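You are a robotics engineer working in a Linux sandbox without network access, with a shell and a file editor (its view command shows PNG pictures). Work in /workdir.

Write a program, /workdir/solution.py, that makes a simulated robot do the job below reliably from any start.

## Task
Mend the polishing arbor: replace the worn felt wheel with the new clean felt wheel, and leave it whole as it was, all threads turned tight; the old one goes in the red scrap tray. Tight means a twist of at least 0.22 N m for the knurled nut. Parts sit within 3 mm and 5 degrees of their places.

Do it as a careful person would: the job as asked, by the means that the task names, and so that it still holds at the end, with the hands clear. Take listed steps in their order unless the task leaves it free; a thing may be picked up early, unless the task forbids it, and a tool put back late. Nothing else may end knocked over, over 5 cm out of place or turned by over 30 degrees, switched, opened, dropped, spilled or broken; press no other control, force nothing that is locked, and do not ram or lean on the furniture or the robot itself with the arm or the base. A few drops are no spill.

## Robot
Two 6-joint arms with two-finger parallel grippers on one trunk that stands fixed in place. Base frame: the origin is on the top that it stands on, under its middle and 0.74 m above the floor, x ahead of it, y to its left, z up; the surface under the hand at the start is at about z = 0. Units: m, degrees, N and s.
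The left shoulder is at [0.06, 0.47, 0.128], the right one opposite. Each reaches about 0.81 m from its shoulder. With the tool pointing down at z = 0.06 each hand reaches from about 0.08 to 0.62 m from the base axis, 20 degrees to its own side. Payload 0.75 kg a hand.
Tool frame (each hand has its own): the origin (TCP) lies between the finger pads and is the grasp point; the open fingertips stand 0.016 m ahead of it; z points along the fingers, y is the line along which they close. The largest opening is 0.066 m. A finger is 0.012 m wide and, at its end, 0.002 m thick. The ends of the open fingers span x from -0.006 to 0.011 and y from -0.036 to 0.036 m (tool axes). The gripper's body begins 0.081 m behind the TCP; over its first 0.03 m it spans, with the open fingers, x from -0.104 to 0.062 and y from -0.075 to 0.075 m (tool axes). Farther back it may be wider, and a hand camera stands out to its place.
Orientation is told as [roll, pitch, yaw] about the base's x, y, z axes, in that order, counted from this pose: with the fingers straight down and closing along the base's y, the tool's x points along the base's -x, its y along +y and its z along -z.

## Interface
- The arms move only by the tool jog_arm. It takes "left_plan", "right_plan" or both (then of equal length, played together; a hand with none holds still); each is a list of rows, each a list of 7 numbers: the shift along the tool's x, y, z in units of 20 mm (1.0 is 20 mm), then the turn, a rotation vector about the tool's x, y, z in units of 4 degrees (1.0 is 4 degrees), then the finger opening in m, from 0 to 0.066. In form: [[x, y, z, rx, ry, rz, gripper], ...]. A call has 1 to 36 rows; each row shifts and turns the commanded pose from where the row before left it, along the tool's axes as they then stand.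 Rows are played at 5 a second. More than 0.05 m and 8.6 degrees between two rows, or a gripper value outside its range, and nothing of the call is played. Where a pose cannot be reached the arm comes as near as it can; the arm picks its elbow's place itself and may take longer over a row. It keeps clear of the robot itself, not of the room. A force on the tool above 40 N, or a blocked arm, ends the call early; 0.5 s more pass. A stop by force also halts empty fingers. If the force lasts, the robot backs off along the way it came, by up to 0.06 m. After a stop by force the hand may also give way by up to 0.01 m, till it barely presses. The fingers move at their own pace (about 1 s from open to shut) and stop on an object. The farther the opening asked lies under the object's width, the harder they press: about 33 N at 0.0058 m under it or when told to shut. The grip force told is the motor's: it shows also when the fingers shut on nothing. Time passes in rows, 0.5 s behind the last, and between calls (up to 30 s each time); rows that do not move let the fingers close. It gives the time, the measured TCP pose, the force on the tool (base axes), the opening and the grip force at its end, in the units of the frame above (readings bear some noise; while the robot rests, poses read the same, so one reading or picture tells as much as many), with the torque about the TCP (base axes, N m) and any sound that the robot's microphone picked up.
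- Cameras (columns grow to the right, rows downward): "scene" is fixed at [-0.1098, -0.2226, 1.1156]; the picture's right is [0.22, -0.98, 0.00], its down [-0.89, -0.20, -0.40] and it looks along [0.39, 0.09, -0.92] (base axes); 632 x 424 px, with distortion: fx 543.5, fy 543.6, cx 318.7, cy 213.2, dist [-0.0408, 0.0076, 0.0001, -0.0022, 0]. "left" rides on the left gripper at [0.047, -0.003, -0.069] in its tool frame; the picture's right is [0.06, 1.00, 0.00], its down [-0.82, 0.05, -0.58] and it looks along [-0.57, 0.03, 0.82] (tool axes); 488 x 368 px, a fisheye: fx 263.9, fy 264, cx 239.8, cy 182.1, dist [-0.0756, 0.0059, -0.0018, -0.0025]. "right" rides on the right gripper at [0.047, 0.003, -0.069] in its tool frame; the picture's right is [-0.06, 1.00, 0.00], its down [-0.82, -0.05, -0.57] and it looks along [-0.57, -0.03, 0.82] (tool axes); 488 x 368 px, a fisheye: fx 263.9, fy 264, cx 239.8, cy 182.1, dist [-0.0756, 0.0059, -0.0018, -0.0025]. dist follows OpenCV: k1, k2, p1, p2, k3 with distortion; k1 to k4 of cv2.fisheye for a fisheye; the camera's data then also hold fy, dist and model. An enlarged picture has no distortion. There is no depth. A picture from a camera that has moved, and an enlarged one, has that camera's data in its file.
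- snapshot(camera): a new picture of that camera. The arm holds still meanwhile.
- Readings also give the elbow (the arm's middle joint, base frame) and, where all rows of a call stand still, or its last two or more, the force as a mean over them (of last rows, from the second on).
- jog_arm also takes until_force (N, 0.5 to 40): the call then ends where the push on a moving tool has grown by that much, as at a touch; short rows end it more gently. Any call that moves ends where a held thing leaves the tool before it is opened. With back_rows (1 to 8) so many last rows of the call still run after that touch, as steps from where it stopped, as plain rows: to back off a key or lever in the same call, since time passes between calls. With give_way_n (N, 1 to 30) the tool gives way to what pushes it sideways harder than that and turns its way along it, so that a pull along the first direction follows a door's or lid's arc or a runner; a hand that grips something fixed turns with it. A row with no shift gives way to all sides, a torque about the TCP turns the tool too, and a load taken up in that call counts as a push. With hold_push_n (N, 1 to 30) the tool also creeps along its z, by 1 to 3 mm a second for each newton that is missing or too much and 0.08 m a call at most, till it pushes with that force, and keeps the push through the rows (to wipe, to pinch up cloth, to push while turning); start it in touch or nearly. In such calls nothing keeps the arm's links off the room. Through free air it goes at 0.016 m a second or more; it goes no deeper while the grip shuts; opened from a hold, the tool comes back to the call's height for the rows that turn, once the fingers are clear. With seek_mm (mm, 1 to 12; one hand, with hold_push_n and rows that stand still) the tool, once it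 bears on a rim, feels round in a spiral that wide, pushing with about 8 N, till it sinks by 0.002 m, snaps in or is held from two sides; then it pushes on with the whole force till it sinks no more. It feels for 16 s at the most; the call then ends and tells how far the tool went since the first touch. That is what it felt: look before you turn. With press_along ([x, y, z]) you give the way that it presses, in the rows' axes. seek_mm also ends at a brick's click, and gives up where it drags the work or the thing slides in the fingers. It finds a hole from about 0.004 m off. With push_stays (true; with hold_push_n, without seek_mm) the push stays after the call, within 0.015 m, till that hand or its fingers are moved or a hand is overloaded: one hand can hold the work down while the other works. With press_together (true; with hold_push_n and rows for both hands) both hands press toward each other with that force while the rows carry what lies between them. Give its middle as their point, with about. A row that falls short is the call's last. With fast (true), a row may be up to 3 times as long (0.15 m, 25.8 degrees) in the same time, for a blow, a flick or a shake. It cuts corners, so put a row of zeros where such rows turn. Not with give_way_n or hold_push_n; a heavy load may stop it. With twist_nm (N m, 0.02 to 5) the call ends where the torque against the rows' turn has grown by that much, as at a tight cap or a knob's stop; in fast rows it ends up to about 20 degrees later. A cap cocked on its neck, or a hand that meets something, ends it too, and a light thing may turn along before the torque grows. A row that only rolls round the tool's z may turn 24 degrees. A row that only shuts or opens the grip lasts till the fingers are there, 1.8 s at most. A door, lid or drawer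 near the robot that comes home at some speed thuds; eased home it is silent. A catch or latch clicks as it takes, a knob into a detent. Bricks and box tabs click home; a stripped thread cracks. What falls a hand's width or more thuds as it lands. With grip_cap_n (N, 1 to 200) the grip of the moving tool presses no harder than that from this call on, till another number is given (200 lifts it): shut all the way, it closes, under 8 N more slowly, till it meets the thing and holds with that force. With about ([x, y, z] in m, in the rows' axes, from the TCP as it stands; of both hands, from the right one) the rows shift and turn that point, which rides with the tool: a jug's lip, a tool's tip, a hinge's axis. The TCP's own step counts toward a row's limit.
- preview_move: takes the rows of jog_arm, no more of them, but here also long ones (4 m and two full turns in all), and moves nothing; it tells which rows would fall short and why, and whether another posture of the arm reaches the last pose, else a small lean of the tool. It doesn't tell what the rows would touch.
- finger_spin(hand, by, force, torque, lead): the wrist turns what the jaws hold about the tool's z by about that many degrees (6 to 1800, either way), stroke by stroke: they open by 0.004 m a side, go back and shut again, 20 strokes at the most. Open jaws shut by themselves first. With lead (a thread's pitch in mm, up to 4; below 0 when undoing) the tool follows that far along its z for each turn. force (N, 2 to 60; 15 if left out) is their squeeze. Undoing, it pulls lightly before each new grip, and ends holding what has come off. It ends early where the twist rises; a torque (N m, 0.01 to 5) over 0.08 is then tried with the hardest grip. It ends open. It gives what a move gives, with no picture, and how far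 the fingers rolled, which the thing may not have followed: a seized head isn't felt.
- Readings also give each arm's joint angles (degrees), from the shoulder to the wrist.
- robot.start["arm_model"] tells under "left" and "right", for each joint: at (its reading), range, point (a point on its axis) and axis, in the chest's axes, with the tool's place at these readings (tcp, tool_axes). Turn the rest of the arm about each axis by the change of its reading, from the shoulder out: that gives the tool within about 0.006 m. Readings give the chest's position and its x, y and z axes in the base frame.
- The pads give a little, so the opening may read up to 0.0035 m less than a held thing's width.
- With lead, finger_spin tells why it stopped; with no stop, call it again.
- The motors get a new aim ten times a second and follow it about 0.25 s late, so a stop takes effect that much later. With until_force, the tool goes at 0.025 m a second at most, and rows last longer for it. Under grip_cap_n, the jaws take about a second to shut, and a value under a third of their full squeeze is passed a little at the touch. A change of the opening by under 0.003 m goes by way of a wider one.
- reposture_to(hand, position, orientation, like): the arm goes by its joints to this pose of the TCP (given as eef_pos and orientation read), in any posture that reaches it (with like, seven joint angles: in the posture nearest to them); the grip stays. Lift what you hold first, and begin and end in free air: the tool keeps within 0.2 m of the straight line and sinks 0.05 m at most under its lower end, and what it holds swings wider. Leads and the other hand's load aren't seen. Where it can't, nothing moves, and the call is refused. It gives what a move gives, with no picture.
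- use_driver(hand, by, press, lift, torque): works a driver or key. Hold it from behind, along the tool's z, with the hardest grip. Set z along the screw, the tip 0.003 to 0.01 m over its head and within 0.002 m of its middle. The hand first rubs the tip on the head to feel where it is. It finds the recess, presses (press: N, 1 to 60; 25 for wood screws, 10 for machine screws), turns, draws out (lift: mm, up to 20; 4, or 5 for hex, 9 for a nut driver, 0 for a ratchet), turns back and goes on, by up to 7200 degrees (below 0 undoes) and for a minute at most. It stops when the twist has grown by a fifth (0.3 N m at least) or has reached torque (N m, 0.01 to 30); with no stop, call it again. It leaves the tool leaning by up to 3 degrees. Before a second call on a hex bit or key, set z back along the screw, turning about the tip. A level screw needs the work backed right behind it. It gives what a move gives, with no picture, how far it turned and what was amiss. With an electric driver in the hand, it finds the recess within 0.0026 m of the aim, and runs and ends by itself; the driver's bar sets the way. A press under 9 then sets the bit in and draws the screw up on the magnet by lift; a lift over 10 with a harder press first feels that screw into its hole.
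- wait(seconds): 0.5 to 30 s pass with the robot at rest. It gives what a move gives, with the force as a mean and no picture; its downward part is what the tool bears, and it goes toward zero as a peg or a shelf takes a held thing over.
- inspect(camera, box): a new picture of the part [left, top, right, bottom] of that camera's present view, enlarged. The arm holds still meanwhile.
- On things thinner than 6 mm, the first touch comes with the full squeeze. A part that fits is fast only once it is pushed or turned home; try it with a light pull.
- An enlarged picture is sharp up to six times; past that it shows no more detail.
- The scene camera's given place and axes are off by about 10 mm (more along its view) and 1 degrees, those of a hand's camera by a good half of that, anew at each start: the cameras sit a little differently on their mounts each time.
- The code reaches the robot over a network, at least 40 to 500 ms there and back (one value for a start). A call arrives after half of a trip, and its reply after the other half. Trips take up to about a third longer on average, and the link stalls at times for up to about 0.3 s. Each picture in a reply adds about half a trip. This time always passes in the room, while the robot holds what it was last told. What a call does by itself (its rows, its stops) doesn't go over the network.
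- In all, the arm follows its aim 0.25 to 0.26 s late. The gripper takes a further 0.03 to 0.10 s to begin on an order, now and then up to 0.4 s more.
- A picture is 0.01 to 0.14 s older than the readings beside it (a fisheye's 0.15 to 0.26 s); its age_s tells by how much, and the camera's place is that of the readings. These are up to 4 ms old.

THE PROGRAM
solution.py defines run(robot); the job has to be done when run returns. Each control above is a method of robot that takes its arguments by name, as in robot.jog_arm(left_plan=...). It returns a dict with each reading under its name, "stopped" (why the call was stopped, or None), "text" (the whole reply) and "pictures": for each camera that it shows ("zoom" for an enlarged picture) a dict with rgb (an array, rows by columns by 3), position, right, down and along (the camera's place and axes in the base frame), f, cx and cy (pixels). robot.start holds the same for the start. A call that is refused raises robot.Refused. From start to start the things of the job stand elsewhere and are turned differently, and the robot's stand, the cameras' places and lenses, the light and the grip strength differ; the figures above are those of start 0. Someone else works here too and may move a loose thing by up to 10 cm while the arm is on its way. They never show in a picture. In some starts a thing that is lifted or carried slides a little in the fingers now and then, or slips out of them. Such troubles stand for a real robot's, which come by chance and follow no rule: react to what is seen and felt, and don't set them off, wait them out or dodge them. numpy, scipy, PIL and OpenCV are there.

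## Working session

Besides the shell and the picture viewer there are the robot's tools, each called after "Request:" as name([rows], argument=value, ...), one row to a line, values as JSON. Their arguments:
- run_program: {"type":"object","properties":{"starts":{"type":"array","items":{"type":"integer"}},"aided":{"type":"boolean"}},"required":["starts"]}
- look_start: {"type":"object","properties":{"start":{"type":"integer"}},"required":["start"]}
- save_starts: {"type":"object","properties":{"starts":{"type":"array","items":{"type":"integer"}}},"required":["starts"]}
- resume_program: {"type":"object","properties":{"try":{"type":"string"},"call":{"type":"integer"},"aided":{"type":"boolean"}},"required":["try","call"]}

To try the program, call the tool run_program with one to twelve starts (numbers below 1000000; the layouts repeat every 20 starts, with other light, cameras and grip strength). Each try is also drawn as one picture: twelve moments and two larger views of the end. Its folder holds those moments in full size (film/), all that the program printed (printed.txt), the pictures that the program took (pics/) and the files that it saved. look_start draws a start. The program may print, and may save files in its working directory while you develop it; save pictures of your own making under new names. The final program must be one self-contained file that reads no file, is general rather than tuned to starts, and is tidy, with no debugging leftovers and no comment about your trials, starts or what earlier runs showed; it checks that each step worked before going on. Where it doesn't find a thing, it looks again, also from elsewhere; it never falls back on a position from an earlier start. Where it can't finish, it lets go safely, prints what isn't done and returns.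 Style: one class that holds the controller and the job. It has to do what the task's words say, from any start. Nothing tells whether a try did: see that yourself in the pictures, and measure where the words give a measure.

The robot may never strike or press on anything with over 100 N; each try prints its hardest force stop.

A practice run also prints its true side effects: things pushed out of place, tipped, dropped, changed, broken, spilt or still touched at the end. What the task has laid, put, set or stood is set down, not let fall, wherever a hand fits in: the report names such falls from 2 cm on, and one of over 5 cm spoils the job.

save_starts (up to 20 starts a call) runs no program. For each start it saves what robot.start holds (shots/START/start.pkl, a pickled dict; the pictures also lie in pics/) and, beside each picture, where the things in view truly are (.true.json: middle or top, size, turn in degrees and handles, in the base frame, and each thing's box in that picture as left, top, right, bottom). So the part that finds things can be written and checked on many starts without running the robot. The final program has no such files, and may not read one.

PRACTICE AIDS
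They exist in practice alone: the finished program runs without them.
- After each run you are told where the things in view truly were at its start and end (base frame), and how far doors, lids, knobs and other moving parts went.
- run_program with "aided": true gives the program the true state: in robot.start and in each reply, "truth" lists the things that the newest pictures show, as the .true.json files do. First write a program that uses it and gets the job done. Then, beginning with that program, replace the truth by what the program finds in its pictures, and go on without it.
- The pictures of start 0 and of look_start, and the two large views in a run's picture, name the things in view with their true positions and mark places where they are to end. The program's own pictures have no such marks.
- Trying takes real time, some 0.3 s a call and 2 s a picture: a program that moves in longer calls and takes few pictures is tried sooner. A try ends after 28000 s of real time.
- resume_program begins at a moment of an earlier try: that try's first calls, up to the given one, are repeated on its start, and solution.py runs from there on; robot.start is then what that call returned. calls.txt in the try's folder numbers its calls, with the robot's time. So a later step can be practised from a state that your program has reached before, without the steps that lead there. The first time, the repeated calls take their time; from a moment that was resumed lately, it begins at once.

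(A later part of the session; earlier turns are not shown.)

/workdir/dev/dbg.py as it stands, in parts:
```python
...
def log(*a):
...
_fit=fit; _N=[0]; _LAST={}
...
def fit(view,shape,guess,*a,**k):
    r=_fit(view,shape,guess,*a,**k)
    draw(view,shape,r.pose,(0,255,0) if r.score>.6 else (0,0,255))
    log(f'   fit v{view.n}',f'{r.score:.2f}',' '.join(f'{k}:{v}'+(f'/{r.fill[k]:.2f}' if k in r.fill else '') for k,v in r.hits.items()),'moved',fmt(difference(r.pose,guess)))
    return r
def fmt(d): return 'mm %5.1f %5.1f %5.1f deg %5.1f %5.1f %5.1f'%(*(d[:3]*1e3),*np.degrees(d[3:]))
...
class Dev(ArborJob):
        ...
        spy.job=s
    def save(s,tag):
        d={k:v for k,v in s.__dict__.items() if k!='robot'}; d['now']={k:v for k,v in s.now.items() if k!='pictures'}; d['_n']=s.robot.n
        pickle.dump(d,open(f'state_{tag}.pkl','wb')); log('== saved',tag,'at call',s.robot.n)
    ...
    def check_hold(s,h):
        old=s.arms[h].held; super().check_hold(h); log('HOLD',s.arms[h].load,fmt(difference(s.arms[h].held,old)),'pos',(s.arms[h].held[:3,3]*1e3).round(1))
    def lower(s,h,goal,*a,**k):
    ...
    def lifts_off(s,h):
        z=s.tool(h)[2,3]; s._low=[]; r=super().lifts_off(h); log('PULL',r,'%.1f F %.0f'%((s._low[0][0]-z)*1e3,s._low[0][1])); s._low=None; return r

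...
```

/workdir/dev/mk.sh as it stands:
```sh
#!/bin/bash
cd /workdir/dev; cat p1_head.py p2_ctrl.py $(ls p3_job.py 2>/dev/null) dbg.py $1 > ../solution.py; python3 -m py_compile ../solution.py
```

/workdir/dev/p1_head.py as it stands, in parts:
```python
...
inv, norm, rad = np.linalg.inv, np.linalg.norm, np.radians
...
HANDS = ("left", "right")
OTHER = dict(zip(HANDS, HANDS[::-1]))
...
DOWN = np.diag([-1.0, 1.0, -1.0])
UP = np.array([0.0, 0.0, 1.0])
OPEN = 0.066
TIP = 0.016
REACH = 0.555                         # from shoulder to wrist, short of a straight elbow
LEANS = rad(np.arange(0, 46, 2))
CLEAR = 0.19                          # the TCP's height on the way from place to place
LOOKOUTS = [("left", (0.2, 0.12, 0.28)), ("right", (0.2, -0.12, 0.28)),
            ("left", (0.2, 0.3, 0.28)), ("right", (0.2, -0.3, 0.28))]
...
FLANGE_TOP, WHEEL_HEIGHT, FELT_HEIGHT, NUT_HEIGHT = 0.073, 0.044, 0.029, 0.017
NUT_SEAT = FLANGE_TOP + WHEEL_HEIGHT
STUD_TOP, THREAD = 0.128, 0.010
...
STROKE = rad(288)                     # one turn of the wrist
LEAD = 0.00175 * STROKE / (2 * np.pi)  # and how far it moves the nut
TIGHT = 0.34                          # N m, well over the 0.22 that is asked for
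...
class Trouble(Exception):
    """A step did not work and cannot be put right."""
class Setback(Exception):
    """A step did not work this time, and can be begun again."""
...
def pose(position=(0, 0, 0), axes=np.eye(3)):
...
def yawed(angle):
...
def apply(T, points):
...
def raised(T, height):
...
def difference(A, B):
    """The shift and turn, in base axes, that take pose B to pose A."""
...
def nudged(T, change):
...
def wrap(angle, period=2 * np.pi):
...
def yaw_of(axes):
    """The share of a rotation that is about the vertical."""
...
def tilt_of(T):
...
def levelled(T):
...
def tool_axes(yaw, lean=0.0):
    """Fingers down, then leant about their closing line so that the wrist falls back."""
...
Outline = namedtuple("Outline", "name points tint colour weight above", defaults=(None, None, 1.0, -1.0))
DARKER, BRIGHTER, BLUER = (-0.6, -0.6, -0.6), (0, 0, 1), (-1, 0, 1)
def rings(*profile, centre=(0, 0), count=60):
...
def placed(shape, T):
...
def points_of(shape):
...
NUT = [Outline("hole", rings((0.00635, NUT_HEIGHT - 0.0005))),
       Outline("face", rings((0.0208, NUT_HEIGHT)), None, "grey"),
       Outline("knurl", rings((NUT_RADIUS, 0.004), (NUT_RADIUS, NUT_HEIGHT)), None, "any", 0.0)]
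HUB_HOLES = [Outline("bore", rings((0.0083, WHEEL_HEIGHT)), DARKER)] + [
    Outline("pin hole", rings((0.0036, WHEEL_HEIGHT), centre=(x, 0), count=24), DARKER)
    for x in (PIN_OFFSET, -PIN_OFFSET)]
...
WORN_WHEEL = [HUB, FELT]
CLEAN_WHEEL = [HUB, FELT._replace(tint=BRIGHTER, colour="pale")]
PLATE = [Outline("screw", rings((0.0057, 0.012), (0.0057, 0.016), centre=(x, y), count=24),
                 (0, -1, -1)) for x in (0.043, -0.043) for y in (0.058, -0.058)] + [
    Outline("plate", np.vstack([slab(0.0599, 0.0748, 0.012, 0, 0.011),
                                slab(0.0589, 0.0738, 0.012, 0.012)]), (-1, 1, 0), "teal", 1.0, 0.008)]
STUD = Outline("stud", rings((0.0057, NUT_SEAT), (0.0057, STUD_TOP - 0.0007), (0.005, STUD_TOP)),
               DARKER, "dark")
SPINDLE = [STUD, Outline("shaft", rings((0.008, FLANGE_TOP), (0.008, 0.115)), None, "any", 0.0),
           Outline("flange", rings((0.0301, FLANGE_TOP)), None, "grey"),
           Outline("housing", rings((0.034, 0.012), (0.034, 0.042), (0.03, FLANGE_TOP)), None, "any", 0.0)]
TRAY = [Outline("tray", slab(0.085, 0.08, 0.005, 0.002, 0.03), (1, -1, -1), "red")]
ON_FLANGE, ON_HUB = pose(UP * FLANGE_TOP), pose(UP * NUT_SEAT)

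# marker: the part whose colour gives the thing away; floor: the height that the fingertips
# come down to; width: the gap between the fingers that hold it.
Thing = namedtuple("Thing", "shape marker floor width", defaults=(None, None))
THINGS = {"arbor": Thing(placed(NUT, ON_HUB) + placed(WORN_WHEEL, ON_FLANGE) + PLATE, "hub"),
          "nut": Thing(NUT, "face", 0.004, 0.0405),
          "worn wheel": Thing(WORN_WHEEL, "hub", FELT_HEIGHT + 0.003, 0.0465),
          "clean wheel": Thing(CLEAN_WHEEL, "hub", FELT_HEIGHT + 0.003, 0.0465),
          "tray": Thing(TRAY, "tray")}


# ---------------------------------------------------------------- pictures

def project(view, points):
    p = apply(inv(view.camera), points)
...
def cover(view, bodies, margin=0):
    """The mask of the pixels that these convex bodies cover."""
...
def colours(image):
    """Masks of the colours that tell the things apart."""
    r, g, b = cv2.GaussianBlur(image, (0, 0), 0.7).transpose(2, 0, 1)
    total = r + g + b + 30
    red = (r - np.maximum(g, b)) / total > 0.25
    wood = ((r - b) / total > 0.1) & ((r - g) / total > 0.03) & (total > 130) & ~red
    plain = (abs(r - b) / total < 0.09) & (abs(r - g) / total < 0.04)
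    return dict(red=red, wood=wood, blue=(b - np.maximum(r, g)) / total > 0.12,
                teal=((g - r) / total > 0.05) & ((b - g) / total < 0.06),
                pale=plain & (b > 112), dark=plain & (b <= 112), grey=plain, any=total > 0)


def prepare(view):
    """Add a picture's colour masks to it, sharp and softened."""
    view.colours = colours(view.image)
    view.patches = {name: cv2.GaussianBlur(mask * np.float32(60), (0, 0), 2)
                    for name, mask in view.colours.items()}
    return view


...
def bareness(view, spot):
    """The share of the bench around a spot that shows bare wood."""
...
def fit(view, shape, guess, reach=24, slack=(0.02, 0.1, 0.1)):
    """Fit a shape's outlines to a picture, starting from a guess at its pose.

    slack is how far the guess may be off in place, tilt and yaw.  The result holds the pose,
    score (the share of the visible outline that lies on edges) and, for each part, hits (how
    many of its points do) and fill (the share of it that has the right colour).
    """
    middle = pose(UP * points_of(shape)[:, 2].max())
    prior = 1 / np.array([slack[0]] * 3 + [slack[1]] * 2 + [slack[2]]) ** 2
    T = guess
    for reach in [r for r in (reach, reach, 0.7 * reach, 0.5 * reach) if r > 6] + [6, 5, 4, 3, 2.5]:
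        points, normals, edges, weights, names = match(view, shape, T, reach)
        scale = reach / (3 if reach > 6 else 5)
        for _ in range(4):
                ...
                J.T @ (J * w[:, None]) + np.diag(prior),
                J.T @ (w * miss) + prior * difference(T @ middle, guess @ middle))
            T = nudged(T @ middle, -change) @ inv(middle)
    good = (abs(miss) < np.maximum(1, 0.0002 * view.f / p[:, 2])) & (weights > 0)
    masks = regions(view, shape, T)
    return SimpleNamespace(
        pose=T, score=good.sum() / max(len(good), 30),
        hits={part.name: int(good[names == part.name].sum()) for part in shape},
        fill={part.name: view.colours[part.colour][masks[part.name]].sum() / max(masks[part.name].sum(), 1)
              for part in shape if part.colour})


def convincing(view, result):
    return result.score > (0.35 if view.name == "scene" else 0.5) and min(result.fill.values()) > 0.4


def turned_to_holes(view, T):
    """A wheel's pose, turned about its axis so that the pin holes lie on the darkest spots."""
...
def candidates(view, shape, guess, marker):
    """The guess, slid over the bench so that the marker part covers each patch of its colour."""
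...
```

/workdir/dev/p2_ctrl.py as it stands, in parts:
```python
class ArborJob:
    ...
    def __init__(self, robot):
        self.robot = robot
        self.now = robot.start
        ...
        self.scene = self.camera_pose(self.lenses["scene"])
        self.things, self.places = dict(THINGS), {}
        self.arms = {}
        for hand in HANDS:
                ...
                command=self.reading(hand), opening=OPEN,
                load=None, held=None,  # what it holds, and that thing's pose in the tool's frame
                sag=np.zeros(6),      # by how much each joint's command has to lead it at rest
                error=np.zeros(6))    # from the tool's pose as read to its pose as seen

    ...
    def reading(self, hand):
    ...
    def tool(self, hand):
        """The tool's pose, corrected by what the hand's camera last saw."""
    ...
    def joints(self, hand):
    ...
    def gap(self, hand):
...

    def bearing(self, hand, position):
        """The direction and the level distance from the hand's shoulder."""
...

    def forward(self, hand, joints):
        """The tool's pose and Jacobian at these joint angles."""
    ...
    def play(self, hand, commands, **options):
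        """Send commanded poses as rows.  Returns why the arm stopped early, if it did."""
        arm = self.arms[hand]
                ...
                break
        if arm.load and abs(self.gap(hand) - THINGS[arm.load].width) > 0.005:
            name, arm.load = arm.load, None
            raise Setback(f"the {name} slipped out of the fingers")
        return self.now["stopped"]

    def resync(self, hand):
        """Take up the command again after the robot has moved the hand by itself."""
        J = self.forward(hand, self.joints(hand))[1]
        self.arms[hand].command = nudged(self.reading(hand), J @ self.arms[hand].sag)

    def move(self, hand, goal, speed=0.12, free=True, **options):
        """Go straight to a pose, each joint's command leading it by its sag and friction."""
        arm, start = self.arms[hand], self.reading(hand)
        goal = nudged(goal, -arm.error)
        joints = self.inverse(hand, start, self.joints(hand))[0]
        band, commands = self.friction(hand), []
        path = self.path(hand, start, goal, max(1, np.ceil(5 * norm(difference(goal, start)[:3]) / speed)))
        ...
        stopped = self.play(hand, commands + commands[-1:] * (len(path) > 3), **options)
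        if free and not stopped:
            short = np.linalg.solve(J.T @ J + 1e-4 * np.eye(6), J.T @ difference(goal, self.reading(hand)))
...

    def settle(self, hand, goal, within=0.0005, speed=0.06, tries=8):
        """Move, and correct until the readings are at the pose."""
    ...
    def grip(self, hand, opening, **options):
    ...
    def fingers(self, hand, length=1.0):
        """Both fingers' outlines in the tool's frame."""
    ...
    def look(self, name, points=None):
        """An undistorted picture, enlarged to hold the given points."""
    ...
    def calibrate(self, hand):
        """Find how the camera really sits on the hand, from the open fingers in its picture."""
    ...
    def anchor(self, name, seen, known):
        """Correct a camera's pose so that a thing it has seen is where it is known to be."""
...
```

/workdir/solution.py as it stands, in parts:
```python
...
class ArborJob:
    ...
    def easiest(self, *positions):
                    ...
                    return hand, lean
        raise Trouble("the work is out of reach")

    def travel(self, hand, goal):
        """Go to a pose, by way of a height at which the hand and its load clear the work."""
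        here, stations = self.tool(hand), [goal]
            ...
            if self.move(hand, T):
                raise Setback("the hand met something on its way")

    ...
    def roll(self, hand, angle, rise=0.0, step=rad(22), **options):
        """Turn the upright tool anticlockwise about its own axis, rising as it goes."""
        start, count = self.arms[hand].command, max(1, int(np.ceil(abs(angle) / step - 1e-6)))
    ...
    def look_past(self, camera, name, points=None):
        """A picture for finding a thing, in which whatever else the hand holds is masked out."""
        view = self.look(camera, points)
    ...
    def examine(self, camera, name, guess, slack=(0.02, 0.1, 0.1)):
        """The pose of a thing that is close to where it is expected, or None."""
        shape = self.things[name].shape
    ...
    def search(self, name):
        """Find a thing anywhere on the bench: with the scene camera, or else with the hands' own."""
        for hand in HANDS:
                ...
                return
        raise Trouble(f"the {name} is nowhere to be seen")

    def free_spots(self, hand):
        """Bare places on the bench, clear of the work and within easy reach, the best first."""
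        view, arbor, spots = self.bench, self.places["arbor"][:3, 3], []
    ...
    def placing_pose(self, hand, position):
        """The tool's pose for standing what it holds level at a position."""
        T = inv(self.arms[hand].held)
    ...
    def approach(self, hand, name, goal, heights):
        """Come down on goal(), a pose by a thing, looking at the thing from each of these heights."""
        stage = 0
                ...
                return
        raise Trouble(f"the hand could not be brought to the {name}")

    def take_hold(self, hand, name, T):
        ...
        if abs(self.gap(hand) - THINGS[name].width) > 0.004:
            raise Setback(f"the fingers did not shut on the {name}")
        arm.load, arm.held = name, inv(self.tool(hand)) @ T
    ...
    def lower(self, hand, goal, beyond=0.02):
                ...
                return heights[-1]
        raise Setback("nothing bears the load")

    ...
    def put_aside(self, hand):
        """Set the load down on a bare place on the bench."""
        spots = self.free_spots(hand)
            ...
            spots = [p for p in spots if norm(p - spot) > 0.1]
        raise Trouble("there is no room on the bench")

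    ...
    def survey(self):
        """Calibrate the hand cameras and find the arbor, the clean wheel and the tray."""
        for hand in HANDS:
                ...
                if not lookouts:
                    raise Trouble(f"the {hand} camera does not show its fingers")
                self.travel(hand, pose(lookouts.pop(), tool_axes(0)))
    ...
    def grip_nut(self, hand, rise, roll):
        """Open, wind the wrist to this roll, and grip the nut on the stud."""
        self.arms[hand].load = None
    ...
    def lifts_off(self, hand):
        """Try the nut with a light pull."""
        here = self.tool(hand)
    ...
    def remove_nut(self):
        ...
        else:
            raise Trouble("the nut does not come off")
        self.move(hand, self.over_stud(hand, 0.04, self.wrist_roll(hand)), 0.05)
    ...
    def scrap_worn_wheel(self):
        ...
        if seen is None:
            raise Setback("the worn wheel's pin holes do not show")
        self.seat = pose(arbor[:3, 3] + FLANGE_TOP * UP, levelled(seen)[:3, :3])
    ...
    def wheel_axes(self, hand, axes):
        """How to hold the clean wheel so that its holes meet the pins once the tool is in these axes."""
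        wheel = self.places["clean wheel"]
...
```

```bash
cd /workdir; cp -r dev dev_old1; python3 - <<'E'
s=open('dev/p1_head.py').read()
def rep(a,b):
    global s
    assert s.count(a)==1,(a,s.count(a))
    s=s.replace(a,b)
rep('''LEANS = rad(np.arange(0, 46, 2))
''','''BODY = (-0.104, -0.075, -0.25), (0.075, 0.075, -0.06)  # the gripper's body, in the tool's frame
LEANS = rad(np.arange(0, 46, 2))
SWINGS = rad(sorted(range(-60, 61, 10), key=abs))
''')
rep('''STUD = Outline("stud", rings((0.0057, NUT_SEAT), (0.0057, STUD_TOP - 0.0007), (0.005, STUD_TOP)),
               DARKER, "dark")''','''STUD = Outline("stud", rings((0.0057, NUT_SEAT), (0.0057, STUD_TOP - 0.0007), (0.005, STUD_TOP)),
               DARKER, "any")''')
a=s.index('ON_FLANGE, ON_HUB =');b=s.index('# ---------------------------------------------------------------- pictures')
s=s[:a]+'''
# marker: the part whose colour gives the thing away; floor: the height that the fingertips
# come down to; width: the gap between the fingers that hold it; perches: heights at which
# it can rest on the spindle.
Thing = namedtuple("Thing", "shape marker floor width perches", defaults=(None, None, ()))
WHEEL = "hub", FELT_HEIGHT + 0.003, 0.0465, (FLANGE_TOP, FLANGE_TOP + 0.02, NUT_SEAT)
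THINGS = {"nut": Thing(NUT, "face", 0.004, 0.0405, (NUT_SEAT + THREAD, NUT_SEAT)),
          "worn wheel": Thing(WORN_WHEEL, *WHEEL),
          "clean wheel": Thing(CLEAN_WHEEL, *WHEEL),
          "tray": Thing(TRAY, "tray")}


'''+s[b:]
rep('pale=plain & (b > 112), dark=plain & (b <= 112)','pale=plain & (b > 85), dark=plain & (b <= 85)')
rep('''                    for name, mask in view.colours.items()}
''','''                    for name, mask in view.colours.items()}
    view.patches["pale"] = view.patches["dark"] = view.patches["grey"]  # shadows are no edges
''')
rep('''    score (the share of the visible outline that lies on edges) and, for each part, hits (how
    many of its points do) and fill (the share of it that has the right colour).''','''    score (the share of the visible outline that lies on edges) and fill (the least share of
    any part that has the right colour).''')
rep('''        fill={part.name: view.colours[part.colour][masks[part.name]].sum() / max(masks[part.name].sum(), 1)
              for part in shape if part.colour})''','''        fills={part.name: view.colours[part.colour][masks[part.name]].mean()
               for part in shape if part.colour and masks[part.name].sum() > 12},
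        fill=min((view.colours[part.colour][masks[part.name]].mean()
                  for part in shape if part.colour and masks[part.name].sum() > 12), default=0))''')
rep('''and min(result.fill.values()) > 0.4''','''and result.fill > 0.35''')
open('dev/p1_head.py','w').write(s)

s=open('dev/p2_ctrl.py').read()
rep('''        self.things, self.places = dict(THINGS), {}
''','''        self.places = {}              # the poses of the things that are not in a hand
        self.stack = {"nut": NUT_SEAT, "worn wheel": FLANGE_TOP}  # what is on the spindle, how high
        self.seat = None              # a wheel's pose on the flange, with its holes on the pins
        self.bench = None             # a picture of the whole bench
''')
rep('''                load=None, held=None,  # what it holds, and that thing's pose in the tool's frame
''','''                load=None,            # the thing that it is handling
                held=None,            # that thing's pose in the tool's frame, while it is gripped
''')
rep('''        if arm.load and abs(self.gap(hand) - THINGS[arm.load].width) > 0.005:
            name, arm.load = arm.load, None
            raise Setback(f"the {name} slipped out of the fingers")''','''        if arm.held is not None and abs(self.gap(hand) - THINGS[arm.load].width) > 0.005:
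            arm.held = None
            raise Setback(f"the {arm.load} slipped out of the fingers")''')
rep('''    def resync(self, hand):
        """Take up the command again after the robot has moved the hand by itself."""
        J = self.forward(hand, self.joints(hand))[1]
        self.arms[hand].command = nudged(self.reading(hand), J @ self.arms[hand].sag)

''','')
rep('''    def bearing(self, hand, position):''','''    def push(self, hand):
        """The upward force on the tool."""
        return self.now[hand + "_contact_force"][2]

    def twist(self, hand):
        """The torque that resists a clockwise turn of the tool."""
        return -self.reading(hand)[:3, 2] @ self.now[hand + "_wrist_torque"]

    def stretch(self, hand, T):
        """How far the wrist is from the shoulder with the tool at this pose."""
        return norm(apply(T, [0, 0, -0.2]) - self.arms[hand].points[1])

    def bearing(self, hand, position):''')
rep('''        if free and not stopped:''','''        if free and not stopped and self.stretch(hand, goal) < REACH + 0.02:''')
open('dev/p2_ctrl.py','w').write(s)

s=open('dev/dbg.py').read()
rep("(f'/{r.fill[k]:.2f}' if k in r.fill else '')","(f'/{r.fills[k]:.2f}' if k in r.fills else '')")
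rep('''    def save(s,tag):''','''    def resync(self, hand):
        J = self.forward(hand, self.joints(hand))[1]
        self.arms[hand].command = nudged(self.reading(hand), J @ self.arms[hand].sag)
    def note(s,name,T):
        super().note(name,T)
        if T is not None: log('NOTE',name,(T[:3,3]*1e3).round(1),'tilt %.1f yaw %.1f'%(np.degrees(tilt_of(T)),np.degrees(yaw_of(T[:3,:3]))),'stack' if name in s.stack else '')
    def recover(s):
        log('RECOVER'); s.save('recover%d'%s.robot.n); super().recover()
    def attempt(s,step):
        log('STEP',step.__name__); super().attempt(step); s.save(step.__name__)
    def save(s,tag):''')
rep("old=s.arms[h].held; super().check_hold(h); log('HOLD',s.arms[h].load,fmt(difference(s.arms[h].held,old)),'pos',(s.arms[h].held[:3,3]*1e3).round(1))","old=s.arms[h].held; r=super().check_hold(h); log('HOLD',r,s.arms[h].load,fmt(difference(s.arms[h].held,old)),'pos',(s.arms[h].held[:3,3]*1e3).round(1)); return r")
rep("log('PULL',r,'%.1f F %.0f'%((s._low[0][0]-z)*1e3,s._low[0][1]))","log('PULL',r,' '.join('%.1f/%.0f'%((a-z)*1e3,f) for a,f in s._low))")
rep('''    r=_fit(view,shape,guess,*a,**k)
''','''    r=_fit(view,shape,guess,*a,**k)
    with open('fits.pkl','ab') as f: pickle.dump((view.n,[p._replace(points=p.points.astype(np.float32)) for p in shape],guess,a,k,r.pose,r.score),f)
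''')
s+='''
_print=print
def print(*a): log(*a); _print(*a)
def say(*a): print(*a)
'''
open('dev/dbg.py','w').write(s)
E
cat > dev/p3_job.py <<'E'
    # ------------------------------------------------------------ getting about

    def facing(self, hand, position, lean=0.0):
        return tool_axes(self.bearing(hand, position)[0], lean)

    def suits(self, hand, T, margin=0.0):
        """Whether the hand can work at this pose and rise from it, its body clear of the arbor."""
        middle = apply(inv(T) @ self.places["arbor"], 0.085 * UP)
        return (norm(middle - np.clip(middle, *BODY)) > 0.06 - margin
                and self.stretch(hand, raised(T, 0.07)) < REACH + margin)

    def posture(self, position, poses, hands=HANDS):
        """The hand and its most upright axes at a position for which all of poses(hand, axes) suit."""
        for lean in LEANS:
            for swing in SWINGS:
                for hand in sorted(hands, key=lambda hand: self.bearing(hand, position)[1]):
                    axes = yawed(swing) @ self.facing(hand, position, lean)
                    if all(self.suits(hand, T) for T in poses(hand, axes)):
                        return hand, axes
        raise Trouble("the work is out of reach")

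    def travel(self, hand, goal):
        """Go to a pose, by way of a height at which the hand and its load clear the work."""
        here, stations = self.tool(hand), [goal]
        if norm((goal - here)[:2, 3]) > 0.02 or norm(difference(goal, here)[3:]) > rad(15):
            stations[:0] = [raised(T, CLEAR - T[2, 3]) for T in (here, goal) if T[2, 3] < CLEAR - 0.005]
        for T in stations:
            if self.move(hand, T):
                raise Setback("the hand met something on its way")

    def park(self, hand):
        shoulder = self.arms[hand].points[1]
        position = np.array([shoulder[0] + 0.2, 0.9 * shoulder[1], 0.24])
        if norm(position - self.tool(hand)[:3, 3]) > 0.03:
            self.travel(hand, pose(position, self.facing(hand, position)))

    def roll(self, hand, angle, rise=0.0, step=rad(22), **options):
        """Turn the upright tool anticlockwise about its own axis, rising as it goes."""
        start, count = self.arms[hand].command, max(1, int(np.ceil(abs(angle) / step - 1e-6)))
        return self.play(hand, [start @ pose(-UP * rise * k / count, yawed(-angle * k / count))
                                for k in range(1, count + 1)], **options)

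    def wrist_roll(self, hand):
        T = self.reading(hand)
        return wrap(yaw_of(T[:3, :3] @ DOWN) - self.bearing(hand, T[:3, 3])[0])

    # ------------------------------------------------------------ finding things

    def thing(self, name):
        """A thing's description; the arbor's is put together from what is on it."""
        if name != "arbor":
            return THINGS[name]
        if not self.stack:
            return Thing(SPINDLE + PLATE, "plate")
        shape = [] if "nut" in self.stack else [STUD]
        for part in sorted(self.stack, key=self.stack.get, reverse=True):
            shape += placed(THINGS[part].shape, pose(UP * self.stack[part]))
        return Thing(shape + PLATE, "hub")

    def note(self, name, T):
        """Keep where a loose thing is, or with None that it has been taken up."""
        self.stack.pop(name, None)
        self.places.pop(name, None)
        if T is not None:
            self.places[name] = T
            if norm((T - self.places["arbor"])[:2, 3]) < 0.008:
                self.stack[name] = FLANGE_TOP if abs(T[2, 3] - FLANGE_TOP) < 0.004 else T[2, 3]

    def look_past(self, camera, name, points=None):
        """A picture for finding a thing, in which whatever else the hand holds is masked out."""
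        view = self.look(camera, points)
        arm = self.arms.get(camera)
        if arm and arm.held is not None and arm.load != name:
            held = placed(THINGS[arm.load].shape, self.tool(camera) @ arm.held)
            view.hidden |= cover(view, [part.points for part in held], 5)
        return view

    def examine(self, camera, name, guess, slack=(0.02, 0.1, 0.1)):
        """The pose of a thing that is close to where it is expected, or None."""
        shape = self.thing(name).shape
        view = self.look_past(camera, name, apply(guess, points_of(shape)))
        result = max((fit(view, shape, guess, reach, slack) for reach in (30, 6)),
                     key=lambda result: result.score)
        if convincing(view, result) and name.endswith("wheel"):
            result = fit(view, HUB_HOLES + shape, turned_to_holes(view, result.pose), 6, slack)
        return result.pose if convincing(view, result) else None

    def find(self, camera, name, guess):
        """The pose of a thing that is anywhere in a camera's view at about the guess's height, or None."""
        shape, marker = self.thing(name)[:2]
        view = self.look_past(camera, name)
        reach, slack = (12, (0.02, 0.02, 0.5)) if camera == "scene" else (30, (0.02, 0.1, 0.5))
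        for start in candidates(view, shape, guess, marker):
            yaws = rad([0, 45, 90, 135] if name in ("arbor", "tray") else [0])
            rough = max((fit(view, shape, start @ pose(axes=yawed(yaw)), reach, slack) for yaw in yaws),
                        key=lambda result: result.score)
            if rough.fill > 0.3 and rough.score > 0.2:
                seen = self.examine(camera, name, rough.pose, slack)
                if seen is not None and abs(seen[2, 3] - guess[2, 3]) < (0.06 if camera == "scene" else 0.03):
                    return seen
        return None

    def observe(self, hand, name):
        """Look from a hand: at a loose thing to learn its place, at the arbor to learn the hand's error."""
        known = self.places[name]
        seen = self.examine(hand, name, known)
        if seen is None:
            seen = self.find(hand, name, known)
        if seen is None:
            return False
        if name != "arbor":
            self.note(name, seen)
        elif abs(yaw_of(seen[:3, :3] @ known[:3, :3].T)) < np.pi / 2:
            self.anchor(hand, seen, known)
        else:
            self.anchor(hand, seen @ pose(axes=yawed(np.pi)), known)
        return True

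    def search(self, name):
        """Find a thing anywhere on the bench: with the scene camera, or else with the hands' own."""
        for hand in HANDS:
            self.park(hand)
        for camera, lookout in [("scene", None)] + LOOKOUTS + [("scene", None)]:
            if lookout:
                self.travel(camera, pose(lookout, tool_axes(0)))
            seen = self.find(camera, name, np.eye(4))
            eye = self.eye(camera)[:3, 3]
            if lookout:
                self.park(camera)
            if seen is not None:
                foot = eye + (seen[:3, 3] - eye) * eye[2] / (eye[2] - seen[2, 3])
                self.places[name] = pose(foot, levelled(seen)[:3, :3])
                if name != "arbor":
                    self.note(name, self.places[name])
                elif camera == "scene":
                    self.anchor(camera, seen, self.places[name])
                return
        raise Trouble(f"the {name} is nowhere to be seen")

    def locate(self, hand):
        """See where the thing is that the fingers have just let go of, or lost."""
        name, arbor, here = self.arms[hand].load, self.places["arbor"], self.tool(hand)
        guesses = [self.places[name]] if name in self.places else []
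        if norm((here - arbor)[:2, 3]) < 0.1:
            guesses += [raised(arbor, height) for height in THINGS[name].perches]
        for guess in guesses + [pose(here[:3, 3] * [1, 1, 0])]:
            self.places[name] = guess
            if self.observe(hand, name):
                break
        else:
            self.search(name)
        self.arms[hand].load = None

    def free_spots(self, hand):
        """Bare places on the bench, clear of the work and within easy reach, the best first."""
        arbor, spots = self.places["arbor"][:3, 3], []
        keep_off = [(np.zeros(3), 0.2), (arbor, 0.22)] + [(T[:3, 3], 0.18) for T in self.places.values()]
        for x in np.arange(0.08, arbor[0] + 0.03, 0.02):
            for y in np.arange(-0.4, 0.41, 0.02):
                p = np.array([x, y, 0])
                if 0.22 < self.bearing(hand, p)[1] < 0.45:
                    crowding = max(max(room - norm((p - q)[:2]), 0) for q, room in keep_off)
                    spots.append((bareness(self.bench, p) - 10 * crowding - norm(p - arbor), x, y))
        return [np.array([x, y, 0]) for _, x, y in sorted(spots, reverse=True)]

    # ------------------------------------------------------------ handling

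    def grasp_pose(self, name, axes, T=None):
        """The tool's pose for holding a thing that stands at T; axes are for one that stands level."""
        T = self.places[name] if T is None else T
        tips = np.array([[-0.003, 0, TIP], [0.009, 0, TIP]]) @ axes.T
        pad = axes @ [0.001, 0, 0.009]
        return (pose(T[:3, 3], T[:3, :3] @ levelled(T)[:3, :3].T)
                @ pose([-pad[0], -pad[1], THINGS[name].floor - tips[:, 2].min()], axes))

    def placing_pose(self, hand, position):
        """The tool's pose for standing what it holds level at a position."""
        T = inv(self.arms[hand].held)
        return pose(position, yawed(self.bearing(hand, position)[0] - yaw_of(T[:3, :3] @ DOWN))) @ T

    def approach(self, hand, name, goal, heights):
        """Come down on goal(), a pose by a thing, looking at the thing from each of these heights."""
        self.park(OTHER[hand])
        stage = 0
        for _ in range(10):
            aim = goal()
            for extra in (0, 0.04):
                self.travel(hand, raised(aim, heights[stage] + extra))
                if self.observe(hand, name):
                    stage = stage + 1 if norm((goal() - aim)[:3, 3]) < 0.02 else 0
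                    break
            else:
                if name == "arbor":
                    self.arms[hand].error = np.zeros(6)
                    raise Setback("the hand's camera does not show the arbor")
                self.search(name)
                stage = 0
            if stage == len(heights):
                return
        raise Setback(f"the hand could not be brought to the {name}")

    def take_hold(self, hand, name):
        arm = self.arms[hand]
        arm.load = name
        if abs(self.grip(hand, 0) - THINGS[name].width) > 0.004:
            raise Setback(f"the fingers did not shut on the {name}")
        arm.held = inv(self.tool(hand)) @ self.places[name]

    def check_hold(self, hand):
        """See how the load really sits in the fingers.  Returns whether it could be made out."""
        arm = self.arms[hand]
        seen = self.examine(hand, arm.load, self.tool(hand) @ arm.held)
        if seen is not None:
            arm.held = inv(self.tool(hand)) @ seen
        return seen is not None

    def pick(self, hand, name, axes):
        """Take a thing up, with the tool in axes()."""
        def goal():
            T = self.grasp_pose(name, axes())
            if not self.suits(hand, T, 0.015):
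                raise Setback(f"the {name} has to be taken another way")
            return T

        self.approach(hand, name, goal, (0.07, 0.03, 0))
        grasp = goal()
        self.settle(hand, grasp)
        self.take_hold(hand, name)
        self.note(name, None)
        if self.move(hand, raised(grasp, 0.07), 0.035, free=False):
            raise Setback(f"the {name} does not lift")

    def grasp(self, name, hands=HANDS):
        """The hand and the axes that get at a thing best."""
        return self.posture(self.places[name][:3, 3], lambda _, axes: [self.grasp_pose(name, axes)], hands)

    def move_aside(self, name, hands=HANDS):
        hand, axes = self.grasp(name, hands)
        self.pick(hand, name, lambda: axes)
        self.put_aside(hand)

    def lower(self, hand, goal, push):
        """Come down in steps towards a pose, until the load bears with this force or stalls."""
        heights = [(self.tool(hand) - goal)[2, 3]]
        for height in np.arange(heights[0] - 0.003, -0.025, -0.003):
            stopped = self.move(hand, raised(goal, height), free=False)
            heights.append((self.tool(hand) - goal)[2, 3])
            if stopped or self.push(hand) > push or (len(heights) > 3 and heights[-3] - heights[-1] < 0.0012):
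                return
        raise Setback("nothing bears the load")

    def release(self, hand):
        """Stop pressing, open the fingers, lift them clear and see where the thing is."""
        self.arms[hand].held = None
        self.move(hand, self.tool(hand), free=False)
        self.grip(hand, OPEN)
        self.move(hand, raised(self.tool(hand), 0.04), 0.06)
        self.locate(hand)

    def set_down(self, hand, position):
        arm = self.arms[hand]
        self.check_hold(hand)
        goal = self.placing_pose(hand, position)
        self.travel(hand, raised(goal, 0.015))
        self.lower(hand, goal, 9)
        self.note(arm.load, self.tool(hand) @ arm.held)
        self.release(hand)

    def put_aside(self, hand):
        """Set the load down on a bare place on the bench."""
        spots = self.free_spots(hand)
        while spots:
            spot = spots[0]
            self.travel(hand, raised(self.placing_pose(hand, spot), 0.07))
            if bareness(self.look_past(hand, "bench"), spot) > 0.8:
                return self.set_down(hand, spot)
            spots = [p for p in spots if norm(p - spot) > 0.1]
        raise Trouble("there is no room on the bench")

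    # ------------------------------------------------------------ the nut

    def nut_hand(self):
        return min(HANDS, key=lambda hand: self.bearing(hand, self.places["arbor"][:3, 3])[1])

    def rise(self):
        """How far over its seat the nut is on the stud."""
        return self.stack["nut"] - NUT_SEAT

    def over_nut(self, hand, roll, T=None):
        """The upright tool's pose for holding the nut at T, with the wrist at this roll."""
        position = (self.places["nut"] if T is None else T)[:3, 3]
        return pose(position + UP * (THINGS["nut"].floor + TIP), yawed(roll) @ self.facing(hand, position))

    def grip_nut(self, hand, roll):
        """Open, wind the wrist to this roll, and grip the nut on the stud."""
        self.arms[hand].held = None
        self.grip(hand, 0.055)
        self.roll(hand, roll - self.wrist_roll(hand))
        self.observe(hand, "nut")
        if "nut" not in self.stack:
            raise Setback("the nut has come off the stud")
        self.settle(hand, self.over_nut(hand, self.wrist_roll(hand)), 0.0008)
        self.take_hold(hand, "nut")

    def turn_nut(self, hand, way, lift=0.0, **options):
        """One stroke up (1) or down (-1) the thread.  Returns why it stopped early, if it did."""
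        travel = np.clip(way * LEAD, -max(self.rise(), 0), LEAD)
        stopped = self.roll(hand, way * STROKE, travel + lift, **options)
        self.note("nut", raised(self.places["nut"], 0 if stopped else travel))
        return stopped

    def lifts_off(self, hand):
        """Try the nut with a light pull."""
        here = self.tool(hand)
        for height in (0.008, 0.012, 0.016):
            self.move(hand, raised(here, height), free=False)
            if self.push(hand) < -13:
                break
            if (self.tool(hand) - here)[2, 3] > 0.005:
                self.note("nut", None)
                return True
        self.move(hand, here, free=False)
        return False

    def unscrew_nut(self, hand):
        self.approach(hand, "arbor", lambda: self.over_nut(hand, 0), (0.03, 0))
        for _ in range(14):
            self.grip_nut(hand, -STROKE / 2)
            ending = self.rise() + LEAD > THREAD - 0.002
            self.turn_nut(hand, 1, 0.004 * ending)
            if ending and self.lifts_off(hand):
                self.move(hand, raised(self.tool(hand), 0.025), 0.05)
                self.roll(hand, -self.wrist_roll(hand))
                return
        raise Trouble("the nut does not come off")

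    def start_nut(self, hand):
        """Bring the nut to the stud and turn it until the thread holds it."""
        arm, top = self.arms[hand], raised(self.places["arbor"], NUT_SEAT + THREAD)
        axes = self.grasp("nut", [hand])[1]
        self.pick(hand, "nut", lambda: axes)
        self.approach(hand, "arbor", lambda: self.over_nut(hand, 0, top), (0.035,))
        for _ in range(3):
            self.roll(hand, STROKE / 2 - self.wrist_roll(hand))
            goal = self.over_nut(hand, STROKE / 2, top)
            self.approach(hand, "arbor", lambda: goal, (0.015,))
            if not self.check_hold(hand) or norm(arm.held[:2, 3]) > 0.003 or tilt_of(DOWN @ arm.held[:3, :3]) > rad(2.5):
                raise Setback("the nut does not sit square in the fingers")
            goal[:3, 3] += (top - goal @ arm.held)[:3, 3]
            self.settle(hand, raised(goal, 0.006), 0.0004)
            self.lower(hand, goal, 12)
            self.note("nut", top)
            self.turn_nut(hand, -1, step=rad(8), twist_nm=0.15)
            self.move(hand, self.tool(hand), free=False)
            if not self.lifts_off(hand):
                return
            self.move(hand, raised(goal, 0.015), 0.05)
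        raise Setback("the thread does not take")

    def tighten_nut(self, hand):
        drags = []
        for _ in range(14):
            self.grip_nut(hand, STROKE / 2)
            if not self.turn_nut(hand, -1, step=rad(8), twist_nm=0.15):
                drags.append(self.twist(hand))
                continue
            self.observe(hand, "nut")
            if self.rise() > 0.0025:
                self.release(hand)
                self.unscrew_nut(hand)
                raise Setback("the nut binds before it is home")
            drag = np.median(drags) if len(drags) > 2 else 0.08
            for _ in range(12):
                self.roll(hand, rad(-1.5))
                twist = self.twist(hand) - drag
                if twist > TIGHT:
                    break
            if twist > 0.8 * TIGHT:
                self.release(hand)
                return
        raise Trouble("the nut does not get tight")

    # ------------------------------------------------------------ the job

    def survey(self):
        """Calibrate the hand cameras and find the arbor, the clean wheel and the tray."""
        for hand in HANDS:
            self.park(hand)
        for hand in HANDS:
            lookouts = [position for name, position in LOOKOUTS if name == hand]
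            while not self.calibrate(hand):
                if not lookouts:
                    raise Trouble(f"the {hand} camera does not show its fingers")
                self.travel(hand, pose(lookouts.pop(), tool_axes(0)))
        for name in ("arbor", "clean wheel", "tray"):
            self.search(name)
        self.bench = self.look("scene")

        # A hand knows better than the scene camera where the work is as a whole.
        over = self.places["arbor"][:3, 3] + 0.15 * UP
        hand, axes = self.posture(over, lambda _, axes: [pose(over, axes)])
        self.approach(hand, "arbor", lambda: pose(over, axes), (0.07,))
        shift = pose(-self.arms[hand].error[:3] * [1, 1, 0])
        self.arms[hand].error[:2] = 0
        self.scene = self.bench.camera = shift @ self.scene
        self.places = {name: shift @ T for name, T in self.places.items()}
        self.places |= {name: raised(self.places["arbor"], height) for name, height in self.stack.items()}

    def remove_nut(self):
        """Leave the nut on the open bench, where its hand can take it from straight above."""
        hand = self.nut_hand()
        if "nut" in self.stack:
            self.unscrew_nut(hand)
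            self.put_aside(hand)
        elif (self.places["nut"][2, 3] > 0.03 or norm((self.places["nut"] - self.places["tray"])[:2, 3]) < 0.1
              or tilt_of(self.grasp("nut", [hand])[1] @ DOWN) > rad(1)):
            self.move_aside("nut", [hand])

    def scrapped(self):
        T = inv(levelled(self.places["tray"])) @ self.places["worn wheel"]
        return abs(T[:2, 3]).max() < 0.036 and T[2, 3] < 0.018 and tilt_of(T) < rad(10)

    def scrap_worn_wheel(self):
        name = "worn wheel"

        def poses(hand, axes):
            tray = self.places["tray"][:3, 3]
            return [self.grasp_pose(name, axes),
                    self.grasp_pose(name, self.facing(hand, tray, tilt_of(axes @ DOWN)), pose(tray))]

        def in_tray():
            T = self.placing_pose(hand, self.places["tray"][:3, 3] * [1, 1, 0])
            if not self.suits(hand, T, 0.02):
                raise Setback("the tray has to be reached another way")
            return T

        if self.scrapped():
            return
        hand, axes = self.posture(self.places[name][:3, 3], poses)
        if self.seat is None:
            above = self.grasp_pose(name, axes)
            self.approach(hand, "arbor", lambda: above, (0.07, 0.03))
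            if not self.observe(hand, name):
                raise Setback("the worn wheel's pin holes do not show")
            self.seat = pose(self.places["arbor"][:3, 3] + FLANGE_TOP * UP, levelled(self.places[name])[:3, :3])
        self.pick(hand, name, lambda: axes)
        self.check_hold(hand)
        self.approach(hand, "tray", in_tray, (0.06,))
        self.set_down(hand, self.places["tray"][:3, 3] * [1, 1, 0] + 0.004 * UP)
        if not self.scrapped():
            raise Setback("the worn wheel does not lie in the tray")

    def wheel_axes(self, hand, axes):
        """How to hold the clean wheel so that its holes meet the pins once the tool is in these axes."""
        wheel = self.places["clean wheel"]
        heading, yaw = self.bearing(hand, wheel[:3, 3])[0], yaw_of(axes @ DOWN)
        wanted = yaw + yaw_of(wheel[:3, :3] @ self.seat[:3, :3].T)
        return yawed(heading + wrap(wanted - heading, np.pi) - yaw) @ axes

    def mount_clean_wheel(self):
        name = "clean wheel"
        if self.stack.get(name) == FLANGE_TOP:
            return
        if self.places[name][2, 3] > 0.03:
            self.move_aside(name)
        hand, axes = self.posture(self.seat[:3, 3], lambda hand, axes: [
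            self.grasp_pose(name, axes, self.seat), self.grasp_pose(name, self.wheel_axes(hand, axes))])
        arm, planned = self.arms[hand], self.grasp_pose(name, axes, self.seat)

        # The wheel will hide the spindle, so the hand's error there is taken beforehand.
        self.approach(hand, "arbor", lambda: planned, (0.075, 0.06))
        self.pick(hand, name, lambda: self.wheel_axes(hand, axes))
        self.check_hold(hand)
        self.travel(hand, raised(planned, 0.075))
        if not self.check_hold(hand):
            raise Setback("the clean wheel cannot be made out in the fingers")
        seat = min((self.seat @ pose(axes=yawed(angle)) for angle in (0, np.pi)),
                   key=lambda T: norm(difference(T @ inv(arm.held), planned)))
        self.settle(hand, raised(seat, 0.061) @ inv(arm.held), 0.0004)
        for wiggle in rad([0, 3, -3, 6, -6]):
            self.lower(hand, seat @ pose(axes=yawed(wiggle)) @ inv(arm.held), 17)
            self.check_hold(hand)
            self.note(name, self.tool(hand) @ arm.held)
            if self.stack.get(name) == FLANGE_TOP:
                self.release(hand)
                break
            self.note(name, None)
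        if self.stack.get(name) != FLANGE_TOP:
            raise Setback("the clean wheel does not go down on the flange")

    def fit_nut(self):
        hand = self.nut_hand()
        if "nut" in self.stack and self.rise() < THREAD - 0.002:
            self.approach(hand, "arbor", lambda: self.over_nut(hand, 0), (0.03, 0))
        else:
            self.remove_nut()
            self.start_nut(hand)
        self.tighten_nut(hand)
        if "nut" not in self.stack or self.rise() > 0.0025:
            raise Setback("the nut is not home")

    def recover(self):
        """Empty the hands after a setback, and find out where what they handled is now."""
        for hand, arm in self.arms.items():
            if arm.held is not None and arm.load not in self.places:
                self.put_aside(hand)
            elif arm.load:
                self.release(hand)

    def attempt(self, step, tries=6):
        for count in range(tries):
            try:
                if count:
                    self.recover()
                return step()
            except Setback as setback:
                print(f"Setback: {setback}.")
        raise Trouble("there were too many setbacks")

    def run(self):
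        steps = {"find the parts": self.survey,
                 "take off the nut": self.remove_nut,
                 "put the worn wheel in the tray": self.scrap_worn_wheel,
                 "mount the clean wheel": self.mount_clean_wheel,
                 "put on the nut and tighten it": self.fit_nut}
        try:
            for name in list(steps):
                self.attempt(steps[name])
                del steps[name]
            print("Done: the clean wheel is on, its nut is tight, and the worn wheel is in the tray.")
        except (Trouble, self.robot.Refused) as trouble:
            print(f"Stopped: {trouble}. Not done: {'; '.join(steps)}.")
        for ending in (self.recover, lambda: self.park("left"), lambda: self.park("right")):
            try:
                self.attempt(ending, 2)
            except (Trouble, self.robot.Refused) as trouble:
                print(f"The hands could not be cleared: {trouble}.")


E
cat > dev/e10.py <<'E'
def run(robot):
    Dev(robot).run()
E
dev/mk.sh e10.py; python3 - <<'E'
import pickle,numpy as np
s=pickle.load(open('/workdir/shots/0/start.pkl','rb'))
m=s['arm_model']['left']
print(np.array(m['point']),np.array(m['axis']),m['range'],m['at'],m['tcp'])
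E
```

```text
[[ 0.06    0.47   -0.048 ]
 [ 0.06    0.47    0.    ]
 [ 0.06    0.47    0.    ]
 [ 0.1048  0.4342  0.3005]
 [ 0.2585  0.3116  0.3373]
 [ 0.3353  0.2503  0.3558]
 [ 0.3344  0.2514  0.251 ]] [[ 0.      0.     -1.    ]
 [ 0.6237  0.7817  0.    ]
 [ 0.      0.      0.    ]
 [ 0.6237  0.7817  0.    ]
 [-0.7683  0.613  -0.1843]
 [ 0.6233  0.782   0.0024]
 [ 0.0092 -0.0104  0.9999]] [[-175.0, 175.0], [-104.0, 70.0], [0.0, 0.0], [2.0, 178.0], [-175.0, 175.0], [-105.0, 126.0], [-175.0, 175.0]] [38.58, -0.42, 0.0, 79.8, -0.14, 101.41, 38.46] [0.3336, 0.2524, 0.156]
```

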